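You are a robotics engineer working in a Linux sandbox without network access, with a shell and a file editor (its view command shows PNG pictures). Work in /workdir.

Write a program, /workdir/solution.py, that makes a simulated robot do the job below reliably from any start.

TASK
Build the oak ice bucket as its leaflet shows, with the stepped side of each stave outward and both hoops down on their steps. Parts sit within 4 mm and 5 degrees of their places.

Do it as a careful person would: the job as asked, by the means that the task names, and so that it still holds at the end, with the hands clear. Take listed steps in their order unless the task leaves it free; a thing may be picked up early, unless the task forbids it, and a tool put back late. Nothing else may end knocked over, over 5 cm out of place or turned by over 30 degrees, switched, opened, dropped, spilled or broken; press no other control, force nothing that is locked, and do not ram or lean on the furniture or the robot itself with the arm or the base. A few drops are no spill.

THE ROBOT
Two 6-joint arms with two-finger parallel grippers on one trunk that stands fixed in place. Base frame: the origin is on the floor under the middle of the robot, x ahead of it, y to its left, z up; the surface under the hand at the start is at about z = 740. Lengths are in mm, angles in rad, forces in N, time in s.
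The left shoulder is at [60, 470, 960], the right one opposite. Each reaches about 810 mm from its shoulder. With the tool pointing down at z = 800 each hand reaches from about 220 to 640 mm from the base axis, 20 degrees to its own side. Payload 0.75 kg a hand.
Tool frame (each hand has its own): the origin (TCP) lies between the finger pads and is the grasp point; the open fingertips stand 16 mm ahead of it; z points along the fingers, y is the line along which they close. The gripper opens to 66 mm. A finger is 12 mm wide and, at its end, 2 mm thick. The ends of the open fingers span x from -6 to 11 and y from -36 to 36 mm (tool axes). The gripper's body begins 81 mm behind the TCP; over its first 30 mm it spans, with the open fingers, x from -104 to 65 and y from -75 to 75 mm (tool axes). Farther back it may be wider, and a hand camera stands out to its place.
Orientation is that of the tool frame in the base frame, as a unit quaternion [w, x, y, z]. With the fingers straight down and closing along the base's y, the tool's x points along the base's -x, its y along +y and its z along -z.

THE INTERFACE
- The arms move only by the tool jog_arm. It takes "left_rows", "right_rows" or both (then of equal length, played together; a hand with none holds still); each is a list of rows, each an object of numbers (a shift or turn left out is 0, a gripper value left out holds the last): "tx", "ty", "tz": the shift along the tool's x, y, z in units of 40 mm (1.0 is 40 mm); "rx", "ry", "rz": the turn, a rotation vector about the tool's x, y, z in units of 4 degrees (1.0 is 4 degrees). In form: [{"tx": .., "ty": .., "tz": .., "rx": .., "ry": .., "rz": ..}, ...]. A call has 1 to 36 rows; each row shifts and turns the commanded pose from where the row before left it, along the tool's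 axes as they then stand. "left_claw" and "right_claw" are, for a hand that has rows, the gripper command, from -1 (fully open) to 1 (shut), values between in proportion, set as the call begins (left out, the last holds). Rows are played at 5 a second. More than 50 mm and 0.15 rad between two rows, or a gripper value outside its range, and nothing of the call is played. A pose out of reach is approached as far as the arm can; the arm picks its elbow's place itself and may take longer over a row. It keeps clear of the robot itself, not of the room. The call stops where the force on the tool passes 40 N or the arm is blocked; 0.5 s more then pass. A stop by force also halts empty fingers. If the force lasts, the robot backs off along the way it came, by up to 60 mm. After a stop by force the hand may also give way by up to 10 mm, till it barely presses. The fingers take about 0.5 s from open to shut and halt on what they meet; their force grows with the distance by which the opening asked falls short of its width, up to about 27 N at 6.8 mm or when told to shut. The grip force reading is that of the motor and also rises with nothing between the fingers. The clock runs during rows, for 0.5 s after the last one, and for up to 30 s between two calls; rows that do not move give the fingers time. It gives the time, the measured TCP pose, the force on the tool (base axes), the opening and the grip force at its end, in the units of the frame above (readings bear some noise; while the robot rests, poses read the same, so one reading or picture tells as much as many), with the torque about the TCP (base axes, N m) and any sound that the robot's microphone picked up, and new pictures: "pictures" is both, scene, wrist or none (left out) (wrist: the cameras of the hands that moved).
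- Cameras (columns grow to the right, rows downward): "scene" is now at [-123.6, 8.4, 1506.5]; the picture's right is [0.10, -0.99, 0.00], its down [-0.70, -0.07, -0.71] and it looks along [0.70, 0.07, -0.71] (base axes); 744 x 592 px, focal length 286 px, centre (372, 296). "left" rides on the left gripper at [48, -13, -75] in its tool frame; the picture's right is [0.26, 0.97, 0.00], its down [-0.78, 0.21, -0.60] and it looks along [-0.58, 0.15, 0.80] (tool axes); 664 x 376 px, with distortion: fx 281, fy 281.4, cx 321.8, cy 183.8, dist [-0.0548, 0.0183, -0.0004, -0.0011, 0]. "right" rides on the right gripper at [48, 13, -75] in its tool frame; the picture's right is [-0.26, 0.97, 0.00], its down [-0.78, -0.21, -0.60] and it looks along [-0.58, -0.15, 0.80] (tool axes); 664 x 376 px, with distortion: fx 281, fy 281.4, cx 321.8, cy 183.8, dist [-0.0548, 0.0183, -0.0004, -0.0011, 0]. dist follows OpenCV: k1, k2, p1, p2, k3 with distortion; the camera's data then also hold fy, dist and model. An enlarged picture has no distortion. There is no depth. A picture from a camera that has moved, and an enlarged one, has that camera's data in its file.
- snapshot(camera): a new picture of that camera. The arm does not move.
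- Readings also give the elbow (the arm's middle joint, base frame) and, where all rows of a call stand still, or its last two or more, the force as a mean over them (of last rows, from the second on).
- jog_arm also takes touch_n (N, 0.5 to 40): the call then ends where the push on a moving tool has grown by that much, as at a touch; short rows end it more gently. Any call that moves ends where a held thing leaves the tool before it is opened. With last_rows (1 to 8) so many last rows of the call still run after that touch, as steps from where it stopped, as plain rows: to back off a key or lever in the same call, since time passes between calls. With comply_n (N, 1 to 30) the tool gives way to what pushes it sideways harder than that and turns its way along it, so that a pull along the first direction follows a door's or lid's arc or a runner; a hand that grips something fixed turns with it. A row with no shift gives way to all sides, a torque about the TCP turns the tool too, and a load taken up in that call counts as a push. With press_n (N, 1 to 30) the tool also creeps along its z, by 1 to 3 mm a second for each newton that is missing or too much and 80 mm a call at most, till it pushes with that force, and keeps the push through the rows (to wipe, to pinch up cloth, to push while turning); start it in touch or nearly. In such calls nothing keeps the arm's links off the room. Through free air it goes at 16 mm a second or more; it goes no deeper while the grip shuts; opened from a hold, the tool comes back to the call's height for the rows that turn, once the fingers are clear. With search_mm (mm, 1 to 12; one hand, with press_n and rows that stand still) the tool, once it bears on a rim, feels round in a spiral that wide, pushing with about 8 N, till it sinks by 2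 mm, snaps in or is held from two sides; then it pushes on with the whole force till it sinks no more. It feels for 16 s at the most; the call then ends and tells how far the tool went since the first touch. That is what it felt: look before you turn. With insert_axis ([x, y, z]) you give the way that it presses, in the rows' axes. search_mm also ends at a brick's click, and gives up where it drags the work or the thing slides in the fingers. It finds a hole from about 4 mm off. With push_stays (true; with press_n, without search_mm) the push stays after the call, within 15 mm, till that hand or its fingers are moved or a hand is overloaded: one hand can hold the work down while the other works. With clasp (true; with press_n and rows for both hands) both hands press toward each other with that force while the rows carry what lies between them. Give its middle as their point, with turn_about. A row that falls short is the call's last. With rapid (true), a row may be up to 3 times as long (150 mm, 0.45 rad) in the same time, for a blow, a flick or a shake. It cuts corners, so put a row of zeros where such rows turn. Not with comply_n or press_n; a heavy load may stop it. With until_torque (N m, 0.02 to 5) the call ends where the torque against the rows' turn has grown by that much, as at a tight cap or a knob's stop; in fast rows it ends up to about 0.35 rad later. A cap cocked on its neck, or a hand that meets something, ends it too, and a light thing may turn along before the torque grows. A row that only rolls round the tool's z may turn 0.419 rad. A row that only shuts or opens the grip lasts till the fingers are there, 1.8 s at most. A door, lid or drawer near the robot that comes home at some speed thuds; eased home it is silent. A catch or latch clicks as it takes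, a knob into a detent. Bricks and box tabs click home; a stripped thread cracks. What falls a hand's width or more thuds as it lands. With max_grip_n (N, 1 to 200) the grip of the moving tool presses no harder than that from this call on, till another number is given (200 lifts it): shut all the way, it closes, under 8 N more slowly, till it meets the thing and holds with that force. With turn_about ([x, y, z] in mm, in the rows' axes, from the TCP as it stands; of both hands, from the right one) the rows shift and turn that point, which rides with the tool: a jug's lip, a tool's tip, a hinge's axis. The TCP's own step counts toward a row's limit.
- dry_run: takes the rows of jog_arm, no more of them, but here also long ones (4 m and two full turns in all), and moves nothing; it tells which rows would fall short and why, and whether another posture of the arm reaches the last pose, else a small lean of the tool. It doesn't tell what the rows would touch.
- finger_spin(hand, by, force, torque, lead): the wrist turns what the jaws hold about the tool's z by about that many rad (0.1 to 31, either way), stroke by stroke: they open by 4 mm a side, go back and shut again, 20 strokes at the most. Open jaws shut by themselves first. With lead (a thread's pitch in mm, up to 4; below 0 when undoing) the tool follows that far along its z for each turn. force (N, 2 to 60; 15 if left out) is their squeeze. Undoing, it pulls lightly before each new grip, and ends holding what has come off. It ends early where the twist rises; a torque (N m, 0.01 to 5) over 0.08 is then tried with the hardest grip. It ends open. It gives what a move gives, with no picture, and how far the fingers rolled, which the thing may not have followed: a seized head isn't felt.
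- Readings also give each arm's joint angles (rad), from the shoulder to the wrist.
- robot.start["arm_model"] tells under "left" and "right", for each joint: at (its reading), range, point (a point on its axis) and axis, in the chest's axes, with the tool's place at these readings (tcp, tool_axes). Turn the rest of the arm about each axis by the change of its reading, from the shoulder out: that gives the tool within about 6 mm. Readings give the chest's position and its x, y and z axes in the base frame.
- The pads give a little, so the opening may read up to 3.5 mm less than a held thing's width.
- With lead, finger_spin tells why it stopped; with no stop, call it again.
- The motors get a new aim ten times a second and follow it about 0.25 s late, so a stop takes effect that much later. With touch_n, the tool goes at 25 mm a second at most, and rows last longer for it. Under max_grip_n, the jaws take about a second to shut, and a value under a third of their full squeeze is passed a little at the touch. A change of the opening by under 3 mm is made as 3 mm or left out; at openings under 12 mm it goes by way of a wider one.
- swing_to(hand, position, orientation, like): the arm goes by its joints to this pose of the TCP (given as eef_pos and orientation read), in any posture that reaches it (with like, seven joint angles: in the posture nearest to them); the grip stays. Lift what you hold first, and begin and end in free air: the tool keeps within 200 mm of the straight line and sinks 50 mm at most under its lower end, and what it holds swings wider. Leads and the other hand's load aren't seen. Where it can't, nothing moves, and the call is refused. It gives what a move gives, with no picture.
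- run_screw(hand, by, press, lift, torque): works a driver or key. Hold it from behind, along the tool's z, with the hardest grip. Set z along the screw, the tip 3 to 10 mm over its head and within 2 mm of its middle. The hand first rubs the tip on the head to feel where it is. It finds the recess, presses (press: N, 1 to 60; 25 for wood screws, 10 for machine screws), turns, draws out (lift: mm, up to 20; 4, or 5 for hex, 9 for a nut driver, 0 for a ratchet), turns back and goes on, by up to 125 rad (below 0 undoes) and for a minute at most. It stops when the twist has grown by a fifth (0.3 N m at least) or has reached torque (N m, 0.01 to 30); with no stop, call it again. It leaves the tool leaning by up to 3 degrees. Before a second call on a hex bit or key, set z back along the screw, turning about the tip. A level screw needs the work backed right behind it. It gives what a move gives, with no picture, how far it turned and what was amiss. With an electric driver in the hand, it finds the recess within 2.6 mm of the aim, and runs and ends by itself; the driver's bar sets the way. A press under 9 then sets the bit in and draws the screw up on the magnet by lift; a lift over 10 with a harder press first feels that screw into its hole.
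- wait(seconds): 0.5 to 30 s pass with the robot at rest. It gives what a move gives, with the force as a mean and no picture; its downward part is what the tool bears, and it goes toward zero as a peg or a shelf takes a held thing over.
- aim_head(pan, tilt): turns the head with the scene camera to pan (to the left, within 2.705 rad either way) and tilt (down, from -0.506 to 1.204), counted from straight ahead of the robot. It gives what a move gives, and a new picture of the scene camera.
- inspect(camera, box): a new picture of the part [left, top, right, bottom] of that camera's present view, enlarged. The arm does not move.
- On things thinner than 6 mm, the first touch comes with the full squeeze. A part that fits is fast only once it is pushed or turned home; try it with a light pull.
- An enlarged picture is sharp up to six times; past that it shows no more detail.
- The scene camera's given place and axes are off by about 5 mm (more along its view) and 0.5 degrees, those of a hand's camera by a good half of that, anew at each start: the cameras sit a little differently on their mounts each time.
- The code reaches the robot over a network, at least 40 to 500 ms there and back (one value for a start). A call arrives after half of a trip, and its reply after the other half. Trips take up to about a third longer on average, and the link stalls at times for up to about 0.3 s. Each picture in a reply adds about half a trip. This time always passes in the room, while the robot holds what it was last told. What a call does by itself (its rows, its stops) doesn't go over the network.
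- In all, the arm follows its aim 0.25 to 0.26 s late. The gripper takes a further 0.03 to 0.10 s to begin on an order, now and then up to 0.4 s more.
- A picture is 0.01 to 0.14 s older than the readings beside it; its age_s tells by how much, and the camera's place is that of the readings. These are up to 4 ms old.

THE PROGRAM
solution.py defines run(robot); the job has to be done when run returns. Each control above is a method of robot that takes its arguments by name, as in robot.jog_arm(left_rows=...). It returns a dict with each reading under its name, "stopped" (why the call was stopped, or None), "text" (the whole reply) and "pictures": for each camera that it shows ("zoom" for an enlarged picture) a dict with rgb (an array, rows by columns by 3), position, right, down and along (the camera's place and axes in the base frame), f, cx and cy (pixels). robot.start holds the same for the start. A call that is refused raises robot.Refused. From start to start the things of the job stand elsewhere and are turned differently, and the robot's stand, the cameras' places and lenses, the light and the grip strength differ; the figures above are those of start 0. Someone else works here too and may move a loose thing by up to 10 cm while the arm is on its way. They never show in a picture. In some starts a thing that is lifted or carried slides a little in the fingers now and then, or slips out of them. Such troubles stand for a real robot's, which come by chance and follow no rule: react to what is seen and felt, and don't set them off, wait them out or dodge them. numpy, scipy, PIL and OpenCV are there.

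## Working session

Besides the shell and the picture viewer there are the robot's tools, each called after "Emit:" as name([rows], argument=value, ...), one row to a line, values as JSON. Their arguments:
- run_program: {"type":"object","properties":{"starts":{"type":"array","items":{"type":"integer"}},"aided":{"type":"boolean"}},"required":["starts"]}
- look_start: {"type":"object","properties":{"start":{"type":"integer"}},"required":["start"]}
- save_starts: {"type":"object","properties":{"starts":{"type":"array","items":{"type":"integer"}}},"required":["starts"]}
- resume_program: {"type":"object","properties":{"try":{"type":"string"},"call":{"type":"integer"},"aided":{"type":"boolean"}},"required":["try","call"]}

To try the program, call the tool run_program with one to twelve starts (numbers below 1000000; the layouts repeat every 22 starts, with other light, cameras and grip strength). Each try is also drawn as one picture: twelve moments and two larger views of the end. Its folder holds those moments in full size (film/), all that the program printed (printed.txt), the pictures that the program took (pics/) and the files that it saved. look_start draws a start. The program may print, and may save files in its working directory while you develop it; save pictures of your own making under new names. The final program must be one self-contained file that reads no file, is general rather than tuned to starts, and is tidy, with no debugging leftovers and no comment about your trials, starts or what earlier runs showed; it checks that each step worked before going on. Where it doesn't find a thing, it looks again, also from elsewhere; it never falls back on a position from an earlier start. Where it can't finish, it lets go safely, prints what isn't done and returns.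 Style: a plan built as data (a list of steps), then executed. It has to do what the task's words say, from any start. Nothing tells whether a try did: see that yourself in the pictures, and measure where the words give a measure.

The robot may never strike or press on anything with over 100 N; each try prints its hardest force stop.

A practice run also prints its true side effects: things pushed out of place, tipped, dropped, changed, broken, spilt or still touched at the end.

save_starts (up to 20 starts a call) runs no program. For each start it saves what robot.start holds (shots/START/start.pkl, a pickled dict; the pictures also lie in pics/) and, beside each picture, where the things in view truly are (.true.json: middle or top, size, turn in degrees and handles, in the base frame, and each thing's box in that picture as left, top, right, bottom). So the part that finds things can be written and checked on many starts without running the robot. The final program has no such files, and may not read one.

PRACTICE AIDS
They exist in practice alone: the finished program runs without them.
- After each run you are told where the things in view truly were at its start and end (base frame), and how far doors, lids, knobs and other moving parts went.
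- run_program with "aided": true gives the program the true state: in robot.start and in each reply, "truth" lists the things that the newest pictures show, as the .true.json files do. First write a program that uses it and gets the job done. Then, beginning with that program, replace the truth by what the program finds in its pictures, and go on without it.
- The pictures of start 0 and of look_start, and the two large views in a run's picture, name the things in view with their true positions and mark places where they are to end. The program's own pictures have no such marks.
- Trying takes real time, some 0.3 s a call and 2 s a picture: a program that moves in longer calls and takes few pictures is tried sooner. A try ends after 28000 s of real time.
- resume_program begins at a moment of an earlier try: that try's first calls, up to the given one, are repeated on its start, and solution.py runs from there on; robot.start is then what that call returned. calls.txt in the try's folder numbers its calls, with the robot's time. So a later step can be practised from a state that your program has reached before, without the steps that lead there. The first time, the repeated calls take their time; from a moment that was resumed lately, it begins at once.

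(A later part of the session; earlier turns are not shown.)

```bash
cd /workdir; cat src/p60_staves.py
```

```text
from p55_bench import *
# ---------------------------------------------------------- handling staves

STAND_OFF = 55.0
HANDOVER_COST = 2.5
SLIGHT = (2, 2, 2, 0.012, 0.012, 0.012)
SLIDES = np.array([about(8 * UP, rot_y(turn) @ rot_x(roll)) @ shift(x, 0, z) for roll, turn, x, z in itertools.product(
    (-0.3, -0.15, 0, 0.15, 0.3), np.arange(-1.56, 1.6, 0.06), (-12, -4, 4, 12), (-6, 0, 6))])


def stave_corners(S):
    return apply(S, corners((-24, 24), (-12, 16), (-68, 68)))


def shortfall(arm, T):
    return norm(arm.pose[:3, 3] - T[:3, 3])


def carrier(rig):
    return next((arm for arm in rig.arms.values() if arm.load), None)


def reach(rig, arm, T, deeper=0.0):
    """Brings the open fingers in to a grip, aiming this much deeper; tells whether they got there."""
    aim, back = T @ shift(z=deeper), -T[:3, 2]
    if rig.approach(arm, aim, back) or shortfall(arm, aim) > 2.5 and rig.approach(arm, aim, back, (0,)):
        return False
    return shortfall(arm, T) < 5


def let_go(rig, arm, opening, way):
    """Opens the hand and draws it away."""
    arm.load = None
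    rig.grip(arm, opening)
    rig.back_off(arm, way)


def measure_load(rig, arm, *cameras):
    """Looks how the thing lies in the fingers, with the hand's camera, the head's and these."""
    shape, guess = arm.load, arm.pose @ arm.held
    outline = np.concatenate(shape.placed(guess))
    views = [rig.look(name, outline + margin * (outline - outline.mean(0)))
             for name, margin in ((arm.name, 0.15), ("scene", 0.8), *((name, 0.4) for name in cameras))]
    starts = turned_about(guess) if shape is STAVE else [guess]
    poses = np.r_[[fit(views, shape, T, [2, 2, 2, 0.06, 0.06, 0.06], 30 if T is starts[0] else 8)[0] for T in starts],
                  [fit([view], shape, guess, [2, 2, 2, 0.06, 0.06, 0.06], 16)[0] for view in views],
                  shortlist(views, shape, arm.pose @ SLIDES @ arm.held)]
    # Each camera may be slightly off, and small slides are likelier than large ones.
    fits = [refine([view], shape, poses, freedom=SLIGHT) for view in views]
    scores = sum(score([view], shape, fitted) for view, fitted in zip(views, fits))
    best = np.argmax(scores * [1 - 0.08 * norm(difference(guess, T)[3:]) for T in poses])
    if scores[best] < 60 or max(support([view], shape, fitted[best]) for view, fitted in zip(views, fits)) < 0.35:
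        raise Trouble(f"the cameras do not show what the {arm.name} hand should hold")
    arm.held = arm.mount @ inv(views[0].pose) @ fits[0][best]


def show_stave(rig, bench, arm):
    """Holds the stave up broadside to the head's camera."""
    spot = np.array([380, 260 * arm.side, 1020])
    sight, options = unit(spot - rig.camera("scene").pose[:3, 3]), []
    for R in TURNS:
        T = frame(R, spot) @ inv(arm.held)
        q = arm.easiest(T)
        if q is not None and hand(arm.side, 36).height(T) > CLEAR_Z:
            facing = 3 * abs(sight @ R[:, 2]) - abs(sight @ R[:, 1]) + 3 * max(0, sight @ T[:3, 2])
            options.append((strain(q) + facing + SHUFFLER.random(), q))
    if options:
        rig.travel(arm, min(options, key=lambda option: option[0])[1], bench.cloud(), TABLE_Z + 40)


def choose_grip(rig, bench, S, limit, wished=()):
    """The best grip of either arm on a loose stave, or else a rake; one that stands is taken as it is to be seated."""
    best, cloud, arms, standing = None, bench.cloud(S), list(rig.arms.values()), S[2, 2] > 0.97
    for arm in arms:
        holds = [(-1.0, grip.pose, grip.width) for grip in wished if grip.arm is arm and grip.pull is None]
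        if standing:
            options = SlotOrder.of(rig, bench).options(bench.filled)
            least = min([cost for cost, *_ in options], default=0)
            holds += [(cost - least - HANDOVER_COST, S @ G, 8) for cost, owner, _, G in options if owner is arm]
        grip = pick_grip(arm, S, cloud, holds, bench.failed_grips, limit)
        if grip:
            best, limit = grip, grip.cost
    if limit > RAKE_COST and abs(S[2, 2]) < 0.5:
        return pick_rake(arms, S, cloud, bench.failed_grips, limit) or best
    return best


def urgency(bench, S):
    """Staves that lie high go first, and those beside or behind the bucket before it grows tall."""
    x, y, _ = S[:3, 3] - bench.bottom[:3, 3]
    return (S[2, 3] - TABLE_Z) / 25 + max(0, 190 - np.hypot(x - np.clip(x, 0, 150), y)) / 12


def choose_stave(rig, bench):
    """The loose stave that is surest, most urgent and easiest to take, and its grip."""
    best, least = None, 20.0
    ranked = [(bench.doubt(S, points) - urgency(bench, S) * (points > 200), S) for S, points in bench.staves]
    for extra, S in sorted(ranked, key=lambda entry: entry[0]):
        grip = choose_grip(rig, bench, S, min(least - extra, 20))
        if grip:
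            best, least = (S, grip), grip.cost + extra
    if best is None:
        bench.misses += [S[:3, 3] for S, _ in bench.staves]
        raise Trouble("no stave is found that can be gripped")
    return best


def close_in(rig, bench, S, grip):
    """Goes to a loose stave and makes sure of it from close by; gives its pose and the grip as they are then."""
    for _ in range(4):
        arm = grip.arm
        rest(rig, bench, rig.other(arm))
        rig.travel(arm, arm.solve(grip.back(STAND_OFF), arm.easiest(grip.pose)), bench.cloud(), opening=grip.opening)
        bench.forget(S)
        view = rig.look(arm.name, np.r_[drum(S[:3, 3], 70, S[2, 3] - 30, S[2, 3] + 30), stave_corners(S)])
        view = view.behind([hull for P, _ in bench.staves if norm((P - S)[:3, 3]) < 150 for hull in STAVE.placed(P)])
        seen = polish([view], fit([view], STAVE, S, [3, 3, 3, 0.04, 0.04, 0.04])[0])
        if support([view], STAVE, seen) < 0.45 or score([view], STAVE, seen[None])[0] < 85:
            bench.misses.append(S[:3, 3])
            raise Trouble("a stave is not where it was seen")
        bench.staves.append((seen, 330))
        motion = min((P @ inv(S) for P in turned_about(seen)), key=lambda M: norm(rotvec(M[:3, :3])))
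        grip = replace(grip, pose=motion @ grip.pose)
        if alike(S, seen, 4, 0.06) and effort(arm, [grip.pose]) < np.inf:
            return seen, grip
        S, grip = seen, choose_grip(rig, bench, seen, 24, [grip])
        if grip is None:
            bench.misses.append(S[:3, 3])
            raise Trouble("there is no room to grip a stave")
        if grip.arm is arm and alike(grip.back(STAND_OFF), arm.pose, 25, 0.3):
            return S, grip
    bench.misses.append(S[:3, 3])
    raise Trouble("no grip on a stave could be settled")


def rake(rig, bench, S, grip):
    """Draws a stave along with the fingertips that stand behind it."""
    arm, distance = grip.arm, norm(grip.pull)
    rig.approach(arm, shift(*grip.pull) @ grip.pose, -grip.pull / distance,
                 np.linspace(distance, 0, int(distance / 15) + 2)[1:])
    bench.forget(S)
    bench.staves.append((shift(*grip.pull * (1 - 14 / distance)) @ S, 330))
    rig.back_off(arm, -grip.pose[:3, 2] * STAND_OFF)


def take_stave(rig, bench, S, grip):
    """Grips a loose stave and lifts it, or rakes it to where it can be gripped."""
    S, grip = close_in(rig, bench, S, grip)
    arm = grip.arm
    bench.failed_grips.append(grip.pose)  # till the stave is safely up
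    if abs(arm.width - grip.opening) > 3:
        rig.grip(arm, grip.opening)
    if reach(rig, arm, grip.pose, 1.8):
        if grip.pull is not None:
            rake(rig, bench, S, grip)
            return
        rig.grip(arm, 0)
        if abs(arm.width - grip.width) < 7 and arm.width > 2.5:
            arm.load, arm.held = STAVE, inv(arm.pose) @ S
    if not arm.load:
        let_go(rig, arm, grip.opening, -grip.pose[:3, 2] * STAND_OFF)
        raise Trouble("the fingers did not get hold of a stave")
    arm.goal = arm.joints
    rig.straight(arm, shift(*grip.lift * 22) @ arm.pose, 3, settle=0)
    rig.back_off(arm, grip.lift * 45)
    bench.forget(S)
    measure_load(rig, arm)
    bench.failed_grips.pop()


def meeting_spots(bench):
    """Places in the air for handing over, best over the bare table."""
    hollow = [bench.bottom] + [T for name, T in bench.rounds.items() if name == LINER.name]
    grid = itertools.product(np.array([20, 90]) + max(bench.front, 370), (-80, 10, 100, 190), (950, 1010))
    return [(sum(max(0, 120 - norm(T[:2, 3] - spot[:2])) for T in hollow) / 60, spot) for spot in grid]


def offered(rig, giver):
    """The pose of the giver's stave as the other hand's camera sees it; None if it is not as it should be."""
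    guess = giver.pose @ giver.held
    view = rig.look(rig.other(giver).name, stave_corners(guess))
    S, _ = fit([view], STAVE, guess, [3, 3, 3, 0.03, 0.03, 0.03], 30, freedom=(5, 5, 5, 0.03, 0.03, 0.03))
    return S if support([view], STAVE, S) > 0.4 and alike(S, guess, 9, 0.1) else None


def hand_over(rig, bench, giver, grips, onward):
    """Passes the stave to the other hand, which takes it by one of these grips."""
    taker, cloud = rig.other(giver), bench.cloud()
    bodies = Body(giver.hulls()), hand(taker.side, TAKING)
    for _, p, q, G in meetings(giver, taker, grips, meeting_spots(bench), onward)[:150]:
        giving, taking = forward(giver.side, p), forward(taker.side, q)
        leaving = giver.line(p, giving @ shift(z=-STAND_OFF))
        coming = taker.line(q, taking @ shift(z=-STAND_OFF))
        if leaving and coming and min(body.gap(T @ shift(z=-back), cloud) for back in (0, STAND_OFF)
                                      for body, T in zip(bodies, (giving, taking))) > 25:
            break
    else:
        raise Trouble("the hands find no place to meet")
    rig.travel(giver, p, cloud, TABLE_Z + 40)
    rig.travel(taker, coming[-1], cloud, TABLE_Z + 40, opening=TAKING)
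    S = offered(rig, giver)
    if S is None:
        measure_load(rig, giver, taker.name)
        S = offered(rig, giver)
    if S is None or not alike(S @ G, taking, 30, 0.35) or not fits_beside(giver, taker, G, room=0):
        raise Trouble("the stave has slid in the fingers")
    T = S @ G
    if reach(rig, taker, T):
        giver.load = None
        rig.grip(taker, 0)
        if 3 < taker.width < 15:
            taker.load, taker.held = STAVE, inv(taker.pose) @ S
        elif giver.width > 2.5:
            giver.load = STAVE
    if not taker.load:
        let_go(rig, taker, TAKING, -T[:3, 2] * STAND_OFF)
        raise Trouble("the other hand did not get hold of the stave")
    let_go(rig, giver, giver.width + 18, -giver.pose[:3, 2] * STAND_OFF)
    rest(rig, bench, giver)
    measure_load(rig, taker)


def regrip(rig, bench):
    """Passes the stave between the hands till one holds it fit for a slot; gives that hand and the slot."""
    order = SlotOrder.of(rig, bench)
    for _ in range(6):
        arm = carrier(rig)
        other, G = rig.other(arm), inv(arm.held)
        direct, slot = min((seating_cost(arm, bench.bottom, slot, bench.filled, G)
                            + order.remaining(bench.filled | {slot}), slot) for slot in order.next_slots(bench.filled))
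        options = sorted(order.options(bench.filled), key=lambda option: option[0])
        if not options:
            raise Trouble("no slot is within reach")
        passed = next((option for option in options if option[1] is other and fits_beside(arm, other, option[3])), None)
        twice = options[0][0] + 2 * HANDOVER_COST
        if direct <= min(twice, passed[0] + HANDOVER_COST if passed else np.inf):
            return arm, slot
        if passed and passed[0] + HANDOVER_COST <= twice:
            _, _, slot, G = passed
            hand_over(rig, bench, arm, [G], other.easiest(seat(bench.bottom, slot) @ G))
        else:
            kinds = ([G for G in kind if fits_beside(arm, other, G)] for kind in PASSING_GRIPS)
            hand_over(rig, bench, arm, next(filter(None, kinds), []), other.goal)
    raise Trouble("the stave could not be brought into a fit grip")


# ------------------------------------------------- lining up with the bucket

@dataclass
class Entry:
    """How a held part goes in: from `aim`, where its point `tip` is `hover` over the rim, to `depth` below that.

    The tip has to be within `tolerance` of its line; `away` points away from the part's neighbours;
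    `push` leads on past the depth, to press the part home.
    """
    name: str
    aim: np.ndarray
    tip: np.ndarray
    hover: float
    depth: float
    tolerance: tuple
    cameras: tuple
    away: tuple = (0, 0, 0)
    push: tuple = (0, 0, 0)


def load_at_bucket(rig, bench, arm, cameras):
    """The pose of what the hand holds, measured against the bucket; None if it does not show as it should."""
    outline = np.concatenate(arm.load.placed(arm.pose @ arm.held))
    views, tool = aligned_views(rig, bench, arm, outline, cameras)
    views = bench.besides_bucket(views)
    P, _ = fit(views, arm.load, tool @ arm.held, [1, 1, 1, 0.012, 0.012, 0.012], 12, 1, (3, 3, 3, 0.04, 0.04, 0.04))
    if support(views, arm.load, P) < 0.33:
        return None
    arm.held = inv(tool) @ P
    return P


def posture_at_bucket(arm, T):
    q = arm.solve(T, arm.joints)
    if q is None:
        raise Trouble("the place is out of the arm's reach")
    return q


def run_up(arm, T, away):
    """The joint angles to add for a start over the pose T, and toward `away` as far as no joint has to turn back."""
    q, over, beside = (posture_at_bucket(arm, shift(*way) @ T) for way in (0 * UP, 14 * UP, 14 * UP + 3 * away))
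    rise, aside = over - q, beside - over
    against = (rise * aside < 0) & (np.abs(rise) > 0.005)
    start = rise + aside * np.min(-0.6 * rise[against] / aside[against], initial=1)
    start[1] = min(start[1], -0.002)
    return start + 2.3 * arm.lag * np.sign(start)


def line_up(rig, bench, arm, entry):
    """Brings the load to the entry's aim; gives how much too high its tip is then.

    The joints stick, so each try comes down the same way, shifted by the last miss.
    """
    aim, away = entry.aim, np.array(entry.away)
    order = arm.solve(arm.command, arm.reading) if postures(arm.side, arm.command) else arm.reading
    goal, gain = shift(*1.5 * away + 3 * UP) @ aim, 1.0
    for attempt in range(15):
        P = load_at_bucket(rig, bench, arm, entry.cameras)
        if P is None:
            raise Trouble(f"the {entry.name} has slid in the fingers")
        if attempt:
            miss = (apply(P, entry.tip) - apply(aim, entry.tip)) @ aim[:3, :3]
            turn = norm(difference(aim, P)[3:] * [1, 1, arm.load is STAVE])
            ease = 1 + max(0, attempt - 2) / 6
            if (np.abs(miss[:2]) < np.multiply(entry.tolerance, ease)).all() and miss[2] < 3 and turn < 0.024 * ease:
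                return miss[2]
            goal, gain = aim, 0.9 if norm(miss * [1, 1, 0.5]) > 1.6 else 0.55
        T = goal @ inv(P) @ arm.pose
        if not attempt:
            start = run_up(arm, T, away)
        order = order + gain * (posture_at_bucket(arm, T) - arm.joints)
        if any(rig.swing(arm, forward(arm.side, angles), angles) for angles in (order + start, order)):
            raise Trouble("something is in the way at the bucket")
    raise Trouble(f"the {entry.name} could not be lined up with its place")


def lower_in(rig, arm, height, entry):
    """Lowers the load onto a rim this far below and wriggles it if it stays there; gives how far it has sunk."""
    rim = arm.pose[2, 3] - height
    low = shift(z=-height - 7) @ arm.command
    rig.send({arm: between(arm.command, low, 1.5)})
    for radius in (2, 3.5, 5):
        if rim - arm.pose[2, 3] < 3:
            rig.send({arm: [shift(*point) @ low for point in ring(radius, -radius / 2, 10)] + [low]})
    if rim - arm.pose[2, 3] >= 3:
        home = shift(*entry.push - max(0, entry.depth - 7) * UP) @ low
        rig.send({arm: between(low, home, 2 + entry.depth / 40)})
    return rim - arm.pose[2, 3]


def insert(rig, bench, arm, entry):
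    """Lines the load up and lowers it in; gives how far it has sunk. After a miss it aims a little the other way."""
    rim, lead = apply(entry.aim, entry.tip) - entry.hover * UP, np.zeros(3)
    for _ in range(4):
        height = entry.hover + line_up(rig, bench, arm, replace(entry, aim=shift(*lead) @ entry.aim))
        hover, over = arm.command, shift(z=22) @ arm.command
        sunk = lower_in(rig, arm, height, entry)
        P = load_at_bucket(rig, bench, arm, entry.cameras)
        if P is not None:
            miss = apply(P, entry.tip) - rim
            sunk, lead = -miss[2], lead - 0.6 * unit(miss * [1, 1, 0])
        if sunk > max(0.55 * entry.depth, 3):
            return sunk
        rig.send({arm: between(arm.command, over, 3) + between(over, hover, 4)})
    raise Trouble(f"the {entry.name} did not go into its place")


# ----------------------------------------------------------- seating staves

TIP = np.array([0, 0, -STAVE_HALF])
TENON_LENGTH = STAVE_HALF + SHOULDER
HOVER = 3.5


def stands_in(rig, bench, arm, slot):
    """How far over its seat a stave stands in this slot."""
    home = seat(bench.bottom, slot)
    views = bench.besides_bucket(aligned_views(rig, bench, arm, stave_corners(home))[0])
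    poses = refine(views, STAVE, np.array([shift(z=up) @ home for up in range(0, 15, 2)]),
                   freedom=(1, 1, 3, 0.02, 0.02, 0.02))
    S = poses[score(views, STAVE, poses).argmax()]
    if support(views, STAVE, S) < 0.3 or norm(apply(S, TIP)[:2] - home[:2, 3]) > 3:
        raise Trouble("the stave did not stay in its slot")
    return S[2, 3] - home[2, 3]


def seat_stave(rig, bench, arm, slot):
    """Puts the held stave's tenon into the slot, lets go and looks that it stands."""
    home, free = seat(bench.bottom, slot), free_sides(slot, bench.filled)
    away = home[:3, :3] @ {0: [0, 2, 0], 1: [sum(free), 0.3, 0], 2: [0, 0, 0]}[len(free)]
    aim = shift(z=TENON_LENGTH + HOVER) @ about(apply(home, TIP), rot(0.013 * np.cross(UP, away))) @ home
    waiting = arm.solve(slot_entry(home, free) @ inv(arm.held), arm.easiest(home @ inv(arm.held)))
    rig.travel(arm, waiting, bench.cloud(), TABLE_Z + 30)
    push = -2.5 * home[:3, 1] - 5 * UP
    insert(rig, bench, arm, Entry("stave", aim, TIP, HOVER, TENON_LENGTH, (0.55, 0.45), ("scene",), away, push))
    rig.send({arm: between(arm.command, shift(z=3) @ arm.command, 2)}, settle=0)
    let_go(rig, arm, 22, unit(UP - arm.pose[:3, 2]) * 50)
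    for _ in range(3):
        height = stands_in(rig, bench, arm, slot)
        if height < 2:
            break
        rig.grip(arm, 0)
        rig.approach(arm, frame(arm.pose[:3, :3], apply(home, (0, -1.5, STAVE_HALF - 10))) @ shift(-2, 0, -16),
                     UP, (height + 25, height + 14, 0))
        rig.back_off(arm, 45 * UP)
    bench.filled |= {slot}
    rest(rig, bench, arm)


def add_stave(rig, bench, number):
    """Fetches a stave and stands it in the next slot, so that this many stand."""
    if len(bench.filled) >= number:
        return
    for _ in range(3):
        if not carrier(rig):
            survey(rig, bench)
            take_stave(rig, bench, *choose_stave(rig, bench))
    if not carrier(rig):
        raise Trouble("raking has not brought a stave within reach")
    arm, slot = regrip(rig, bench)
    rest(rig, bench, rig.other(arm))
    seat_stave(rig, bench, arm, slot)
    find_bucket(rig, bench)
```

```bash
cd /workdir; cat src/p65_bottom.py src/p70_rounds.py src/p90_plan.py
```

```text
from p60_staves import *
# ---------------------------------------------- bringing the bottom in reach

def put_down(rig, bench, arm, spared=()):
    """Lays what the hand holds on a free part of the table or of the rack, away from the spared points."""
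    cloud = np.float32(np.r_[bench.cloud(), np.reshape(spared, (-1, 3))])
    body, options = Body(arm.hulls()), []
    spots = itertools.product(np.arange(bench.front, 600, 35), np.arange(bench.bottom[1, 3], bench.rack[1, 3] + 90, 35))
    for (x, y), yaw, tilt in itertools.product(spots, np.arange(8) * np.pi / 4, (0, 0.4, -0.4, 0.75)):
        T = frame(rot_z(yaw) @ rot_y(tilt) @ DOWN, (x, y, 0))
        on_rack = np.abs(apply(inv(bench.rack), (x, y, 0))[:2]).max() < 60
        T[2, 3] = TABLE_Z + 24 * on_rack + 2 - body.height(T)
        S = T @ arm.held
        options.append((effort(arm, [T, shift(z=60) @ T]) + (S[2, 3] - TABLE_Z - 24 * on_rack) / 6 + on_rack, T))
    options = sorted(options, key=lambda option: option[0])[:400]
    cost, T = min(((cost + max(0, 25 - body.gap(shift(z=3) @ T, cloud[cloud[:, 2] > body.height(T) - 1])) / 2, T)
                   for cost, T in options), key=lambda option: option[0])
    rig.travel(arm, arm.solve(shift(z=60) @ T, arm.easiest(T)), cloud)
    rig.approach(arm, T, UP, (20, 0))
    if arm.load is STAVE:
        bench.staves.append((arm.pose @ arm.held, 300))
    bench.rounds.update({part.name: arm.pose @ arm.held for part in ROUNDS if part.shape is arm.load})
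    let_go(rig, arm, arm.width + 16, -arm.pose[:3, 2] * STAND_OFF)


def lane(bench):
    """The bottom's way to where both arms reach all its slots, as points; and the loose staves on it."""
    start, best = bench.bottom[:2, 3], None
    rack = cKDTree(apply(bench.rack, RACK_POINTS)[:, :2])
    tray = cKDTree(np.concatenate([np.linspace(A[:2, 3], B[:2, 3], 12) for A in bench.rounds.values()
                                   for B in bench.rounds.values()] or [[[0, -900]]]))
    staves = [(S, cKDTree(apply(S, STAVE_POINTS[::7])[:, :2])) for S, points in bench.staves if points > 260]
    nearest = min(max(bench.front - 10, 385), start[0])
    for end in itertools.product(np.linspace(nearest, start[0], 8), start[1] + np.arange(-30, 61, 10)):
        way = np.linspace(start, end, 12)
        blocking = [S for S, edge in staves if edge.query(way[1:])[0].min() < min(88, edge.query(start)[0] - 1)]
        cost = (max(0, end[0] - 400) / 14) ** 1.5 + abs(end[1] - start[1]) / 20 + 4 * len(blocking)
        cost += 3 * (norm(way[-1] - start) > 1) + 100 * (1 < norm(way[-1] - start) < 25)
        for things, room in ((rack, 105), (tray, 180)):
            cost += max(0, min(room, things.query(start)[0]) - things.query(way)[0].min())
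        if best is None or cost < best[0]:
            best = cost, way, blocking
    return best[1:]


def rim_grip(rig, bench, travel):
    """An arm and a tool pose with one finger in a slot and one outside the rim, to pull the bottom by."""
    options, cloud = [], bench.cloud()
    cloud = cloud[cloud[:, 2] > bench.bottom[2, 3] + 1]
    tilts = np.arange(-3, 4) * 0.14
    for arm, slot, tilt, flip in itertools.product(rig.arms.values(), range(SLOTS), tilts, (0, np.pi)):
        home = seat(bench.bottom, slot)
        T = home @ fingertips_at((0, 9, SHOULDER - 8), tilt, flip)
        poses = [T, shift(z=60) @ T, shift(*travel) @ T]
        cost = effort(arm, poses) + 6 * (1 - home[:3, 1] @ unit(travel)) + 8 * tilt ** 2
        if cost < 20:
            cost += max(0, 25 - min(hand(arm.side, 16).gap(P, cloud) for P in poses))
            options.append((cost, arm, T))
    if not options:
        raise Trouble("the bottom's rim is out of reach")
    return min(options, key=lambda option: option[0])[1:]


def draw_bottom(rig, bench):
    """Clears the way for the bottom and slides it to where both arms reach its slots."""
    if carrier(rig):
        put_down(rig, bench, carrier(rig))
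    for _ in range(8):
        find_bucket(rig, bench)
        way, blocking = lane(bench)
        travel = np.r_[way[-1] - way[0], 0]
        if norm(travel) < 1:
            return
        if blocking:
            grips = [(S, grip) for S in blocking if (grip := choose_grip(rig, bench, S, 16))]
            take_stave(rig, bench, *(grips[0] if grips else choose_stave(rig, bench)))
            if carrier(rig):
                put_down(rig, bench, carrier(rig), [drum(spot, 95, TABLE_Z + 5, TABLE_Z + 30, 40) for spot in way])
            clear_hands(rig, bench)
            continue
        arm, T = rim_grip(rig, bench, travel)
        rest(rig, bench, rig.other(arm))
        rig.travel(arm, arm.solve(shift(z=60) @ T, arm.easiest(T)), bench.cloud(), opening=16)
        rig.approach(arm, T, UP, (30, 14, 10, 0))
        if shortfall(arm, T) < 4.5:
            rig.grip(arm, 0)
            lag = np.zeros(3)
            for share in np.r_[np.linspace(0, 1, int(norm(travel) / 35) + 2)[1:], 1]:
                if not 3 < arm.width < 13 or rig.straight(arm, shift(*travel * share + lag) @ T, 6, settle=1):
                    break
                lag = np.clip(lag + 0.7 * (travel * share + T[:3, 3] - arm.pose[:3, 3]) * [1, 1, 0], -40, 40)
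            bench.bottom = shift(*(arm.pose - T)[:2, 3]) @ bench.bottom
            rig.straight(arm, shift(z=9) @ arm.pose, 5)
            rig.send({arm: between(arm.command, shift(z=25) @ arm.command, 8)}, **arm.claw(13))
        rig.back_off(arm, 50 * UP)
        rest(rig, bench, arm)
    raise Trouble("the bottom could not be brought within reach")
from p65_bottom import *
# --------------------------------------------- the hoops, the liner, the lid

YAWS = [frame(rot_z(yaw)) for yaw in np.arange(24) * np.pi / 12]
TILTS = (0, 0.2, -0.2, 0.4, -0.4, 0.6, -0.6, 0.75, -0.75)


def release_height(part, G):
    """How low over the bottom a part can be brought before the fingers meet the staves."""
    return max(part.place, STAVE_TOP + 1.5 - hand(1, round(part.width) + 8).height(G))


def best_turn(arm, bench, part, G):
    """The least effort to bring a part, held by the grip G, onto the bucket; and the bucket's frame turned to suit."""
    heights = STAVE_TOP + 30, release_height(part, G) - 4
    return min(((effort(arm, [bench.bottom @ turn @ shift(z=z) @ G for z in heights]), bench.bottom @ turn)
                for turn in YAWS), key=lambda entry: entry[0])


def round_grip(rig, bench, part):
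    """The best grip on a round part that also serves for putting it in its place."""
    P, options = bench.rounds[part.name], []
    cloud = near(bench.cloud(part), P[:3, 3], 330)
    opening = round(part.width) + 26
    for arm, tilt, flip in itertools.product(rig.arms.values(), TILTS, (0, np.pi)):
        G = fingertips_at((0, *part.grip), tilt, flip, part.depth - 3 * abs(tilt))
        placing = best_turn(arm, bench, part, G)[0] + 3 * tilt ** 2
        for T in P @ np.array(YAWS) @ G if placing < np.inf else []:
            cost = placing + effort(arm, [T, T @ shift(z=-STAND_OFF), shift(z=60) @ T])
            cost += sum(2.0 for F in bench.failed_grips if alike(T, F, 25, 0.5))
            if cost < np.inf and hand(arm.side, opening).height(T) > TABLE_Z + 3:
                options.append(Grip(cost, arm, T, opening, part.width))
    own = np.float32(apply(P, part.points))
    for grip in sorted(options, key=lambda grip: grip.cost):
        body = hand(grip.arm.side, opening)
        if min(body.gap(grip.back(back), cloud) for back in (0, 30, 60)) > 5 and body.gap(grip.pose, own) > 2:
            return grip
    raise Trouble(f"there is no room to grip the {part.name}")


def find_round(rig, bench, part):
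    """Looks for a round part from the head: where it was, then all over the table."""
    last = bench.rounds.pop(part.name, shift(480, -280, TRAY_Z))
    waiting = [other for other in ROUNDS if other not in bench.mounted]
    for spot, radius in ((last[:3, 3], 190), ((480, -250), 330), (bench.bottom[:3, 3], 260), ((480, 100), 380)):
        view = rig.look("scene", drum(spot, radius, TABLE_Z, TABLE_Z + 60)).besides(bench.bucket(), bench.bottom)
        for name, (T, _) in find_rounds(view, waiting).items():
            if norm((T - bench.bottom)[:2, 3]) > 100:
                bench.rounds[name] = T
        if part.name in bench.rounds:
            return
    raise Trouble(f"the {part.name} is not to be seen")


def take_round(rig, bench, part):
    """Goes to a round part, makes sure of it from close by, grips it and lifts it."""
    grip, P = round_grip(rig, bench, part), bench.rounds[part.name]
    arm = grip.arm
    rig.travel(arm, arm.solve(grip.back(STAND_OFF), arm.easiest(grip.pose)), bench.cloud(), opening=grip.opening)
    view = rig.look(arm.name, apply(P, part.points * [1.15, 1.15, 1]))
    seen, _ = fit([view], part.shape, P, [4, 4, 3, 0.03, 0.03, 0], 30, freedom=(8, 8, 4, 0.05, 0.05, 1e-4))
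    if support([view], part.shape, seen) < 0.4:
        raise Trouble(f"the {part.name} is not where it was seen")
    T = seen @ inv(P) @ grip.pose
    if not reach(rig, arm, T):
        bench.failed_grips.append(T)
        raise Trouble(f"the fingers did not get to the {part.name}")
    rig.grip(arm, 0)
    arm.load, arm.held = part.shape, inv(arm.pose) @ seen
    del bench.rounds[part.name]
    rig.back_off(arm, 60 * UP)
    try:
        measure_load(rig, arm)
    finally:
        if arm.load and (arm.pose @ arm.held)[2, 3] < seen[2, 3] + 15:
            bench.failed_grips.append(T)
            let_go(rig, arm, grip.opening, 30 * UP)
    if not arm.load:
        raise Trouble(f"the {part.name} did not come up with the hand")


def watch_bucket(rig, bench, arm):
    """Takes a hand to where it sees the bucket from its side, well clear of the other arm."""
    middle, other = bench.bottom[:3, 3] + 80 * UP, rig.other(arm).points()
    cloud = np.float32(np.r_[bench.cloud(), other, other - 60 * UP, other + 40 * UP])
    rig.travel(arm, vantage(arm, middle, (-0.1, arm.side, 0.9), 330, cloud), bench.cloud(), TABLE_Z + 40)


def put_round(rig, bench, arm, part):
    """Brings a part over the bucket, lowers it as far as the fingers allow and lets go."""
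    other = rig.other(arm)
    cost, base = best_turn(arm, bench, part, inv(arm.held))
    if cost == np.inf:
        put_down(rig, bench, arm)
        raise Trouble(f"the {part.name} hangs so that its place is out of reach")
    aim = base @ shift(z=STAVE_TOP + 6)
    rest(rig, bench, other)
    rig.travel(arm, arm.easiest(shift(z=24) @ aim @ inv(arm.held)), bench.cloud(), TABLE_Z + 30)
    with contextlib.suppress(NoWay):
        watch_bucket(rig, bench, other)
    depth = max(3, STAVE_TOP - release_height(part, inv(arm.held)))
    sunk = insert(rig, bench, arm, Entry(part.name, aim, np.zeros(3), 6, depth, (0.7, 0.7), ("scene", other.name)))
    if part is not LID and sunk > depth + 1:  # fingers that open among the staves can catch one
        arm.goal = arm.joints
        rig.approach(arm, shift(z=sunk - depth) @ arm.pose, UP, (0, 0))
    let_go(rig, arm, part.width + 10, 60 * UP)


def views_of_bucket(rig, bench):
    """Views of the bucket from the head and from both its sides."""
    for arm in sorted(rig.arms.values(), key=lambda arm: norm((arm.pose - bench.bottom)[:2, 3])):
        with contextlib.suppress(NoWay):
            watch_bucket(rig, bench, arm)
    return aligned_views(rig, bench, rig.right, drum(bench.bottom[:3, 3], 78, 800, 925), ("scene", "left"))[0]


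def count_staves(rig, bench):
    """Looks that every stave still stands; till a hoop is on, a missing one can be stood again."""
    if len(bench.filled) == SLOTS:
        views = views_of_bucket(rig, bench)
        clear_hands(rig, bench)

        def points(bucket):
            return score([view.behind(bucket.placed(bench.bottom)) for view in views], bucket, bench.bottom[None], 1)[0]

        whole = points(bench.bucket())
        bench.filled -= {slot for slot in range(SLOTS) if points(bench.bucket(but=slot)) > whole + 20}
    while len(bench.filled) < SLOTS:
        if bench.mounted:
            raise Trouble("a stave has come out")
        add_stave(rig, bench, SLOTS)


def part_on_bucket(rig, bench, part):
    """The pose of a round part on the bucket, or None if it is not there."""
    views = bench.besides_bucket(views_of_bucket(rig, bench))
    leans = (-0.12, -0.06, 0, 0.06, 0.12) if part is not LINER else (0,)
    poses = [bench.bottom @ frame(rot([a, b, 0]), (0, 0, z)) for a in leans for b in leans
             for z in np.arange(part.place, STAVE_TOP + 8, 3)]
    P = search(views, part.shape, np.array(poses), (3, 3, 6, 0.08, 0.08, 1e-4))
    return P if support(views, part.shape, P) > 0.35 else None


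def press_down(rig, bench, part, P):
    """Runs a fingertip down onto a ring where it stands highest, presses, and draws it outward there."""
    inner, height = part.circles[0]
    high = heading(bench.bottom[:2, 3] - P[:2, 3] - inner * P[:2, 2])
    opening, options = 30, []
    for arm, turn, tilt, flip in itertools.product(rig.arms.values(), (0, 0.25, -0.25, 0.5, -0.5), TILTS, (0, np.pi)):
        R = rot_z(high + turn - np.pi / 2)
        spot = apply(P, P[:3, :3].T @ R[:, 1] * (inner + 0.5) + height * UP)
        T = frame(R, spot) @ fingertips_at((0, -opening / 2, 0), tilt, flip, -6 * abs(np.sin(tilt)))
        over = max(25, bench.bottom[2, 3] + STAVE_TOP + 25 - spot[2])
        cost = effort(arm, [shift(z=-10) @ T, shift(z=over) @ T]) + 3 * tilt ** 2 + 4 * abs(turn)
        options.append((cost, arm, T, R[:, 1], over))
    cost, arm, T, out, over = min(options, key=lambda option: option[0])
    if cost == np.inf:
        raise Trouble(f"the {part.name} is out of reach")
    rig.travel(arm, arm.solve(shift(z=over) @ T, arm.easiest(T)), bench.cloud(), opening=opening)
    _, tool = aligned_views(rig, bench, arm, drum(bench.bottom[:3, 3], 75, 800, 880), ())
    T = shift(*(arm.pose - tool)[:3, 3]) @ T
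    rig.approach(arm, shift(*2 * out + 5 * UP) @ T, UP, (over - 15, 4, 0))
    for outward, down in ((-0.5, -3), (-0.5, 10), (8, 10)):
        rig.straight(arm, shift(*outward * out - down * UP) @ T, 2, settle=1)
    rig.back_off(arm, (over + 15) * UP)


def mount(rig, bench, part):
    """Fetches a round part, puts it on the bucket and sees it down to its place."""
    for _ in range(14):
        P = None if carrier(rig) or part.name in bench.rounds else part_on_bucket(rig, bench, part)
        if P is None:
            if not carrier(rig):
                clear_hands(rig, bench)
                find_round(rig, bench, part)
                take_round(rig, bench, part)
            put_round(rig, bench, carrier(rig), part)
        elif P[2, 3] - bench.bottom[2, 3] - part.place + 60 * norm(P[:2, 2]) < 2.5:
            bench.mounted.append(part)
            return
        elif part is LID:
            bench.rounds[part.name] = P
            take_round(rig, bench, part)
        else:
            press_down(rig, bench, part, P)
    raise Trouble(f"the {part.name} does not go down to its place")
from p70_rounds import *
# ----------------------------------------------------------------- the plan

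@dataclass
class Step:
    name: str
    action: object
    arguments: tuple = ()
    tries: int = 5


def plan():
    return [Step("learning where the hands are", learn_arms, tries=3),
            Step("finding the parts", find_parts, tries=3),
            Step("bringing the bottom within reach", draw_bottom),
            *(Step(f"stave {number}", add_stave, (number,), tries=20) for number in range(1, SLOTS + 1)),
            Step("counting the staves", count_staves, tries=20),
            Step("black hoop", mount, (BLACK_HOOP,), tries=10),
            Step("brass hoop", mount, (BRASS_HOOP,), tries=10),
            Step("counting the staves under the hoops", count_staves, tries=3),
            Step("steel liner", mount, (LINER,), tries=10),
            Step("lid", mount, (LID,), tries=10),
            Step("taking the hands clear", clear_hands)]


def back_out(rig, bench):
    """Takes both hands out into free air with what they hold."""
    for arm in rig.arms.values():
        rig.resync(arm)
    if bench.rack is None:
        return
    for arm in sorted(rig.arms.values(), key=lambda arm: arm.load is not None):
        body = Body(arm.hulls())
        if body.gap(arm.pose, np.r_[bench.cloud(), rig.other(arm).points()]) < 15 or arm.pose[2, 3] < TABLE_Z + 50:
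            rise = np.clip(CLEAR_Z + 10 - body.height(arm.pose), 50, 130)
            rig.back_off(arm, rise * UP if arm.load else -50 * arm.pose[:3, 2])
    clear_hands(rig, bench)


def recover(rig, bench, setbacks):
    """Gets ready for another try; what has been held through several setbacks is put down, to be taken anew."""
    back_out(rig, bench)
    if bench.rack is not None:
        find_bucket(rig, bench)
    arm = carrier(rig)
    if arm and setbacks % 3 == 0:
        put_down(rig, bench, arm)
    elif arm:
        if arm.load is STAVE:
            show_stave(rig, bench, arm)
        measure_load(rig, arm)


def perform(rig, bench, step):
    """Tries a step till it has worked; tells whether it did."""
    setbacks = 0
    for attempt in range(step.tries):
        try:
            if attempt:
                setbacks = setbacks + 1 if carrier(rig) else 0
                recover(rig, bench, setbacks)
            step.action(rig, bench, *step.arguments)
            return True
        except (Trouble, rig.robot.Refused) as trouble:
            print(f"{step.name}: {trouble}")
    return False


def give_up(rig, bench):
    """Puts down what is held and takes the hands clear."""
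    for action in (lambda: back_out(rig, bench),
                   lambda: carrier(rig) and put_down(rig, bench, carrier(rig)),
                   lambda: back_out(rig, bench)):
        with contextlib.suppress(Trouble, rig.robot.Refused):
            action()


def run(robot):
    rig, bench, steps = Rig(robot), Bench(), plan()
    for number, step in enumerate(steps):
        if not perform(rig, bench, step):
            give_up(rig, bench)
            print("Not done:", ", ".join(step.name for step in steps[number:]))
            return
    print("The ice bucket is built.")
```

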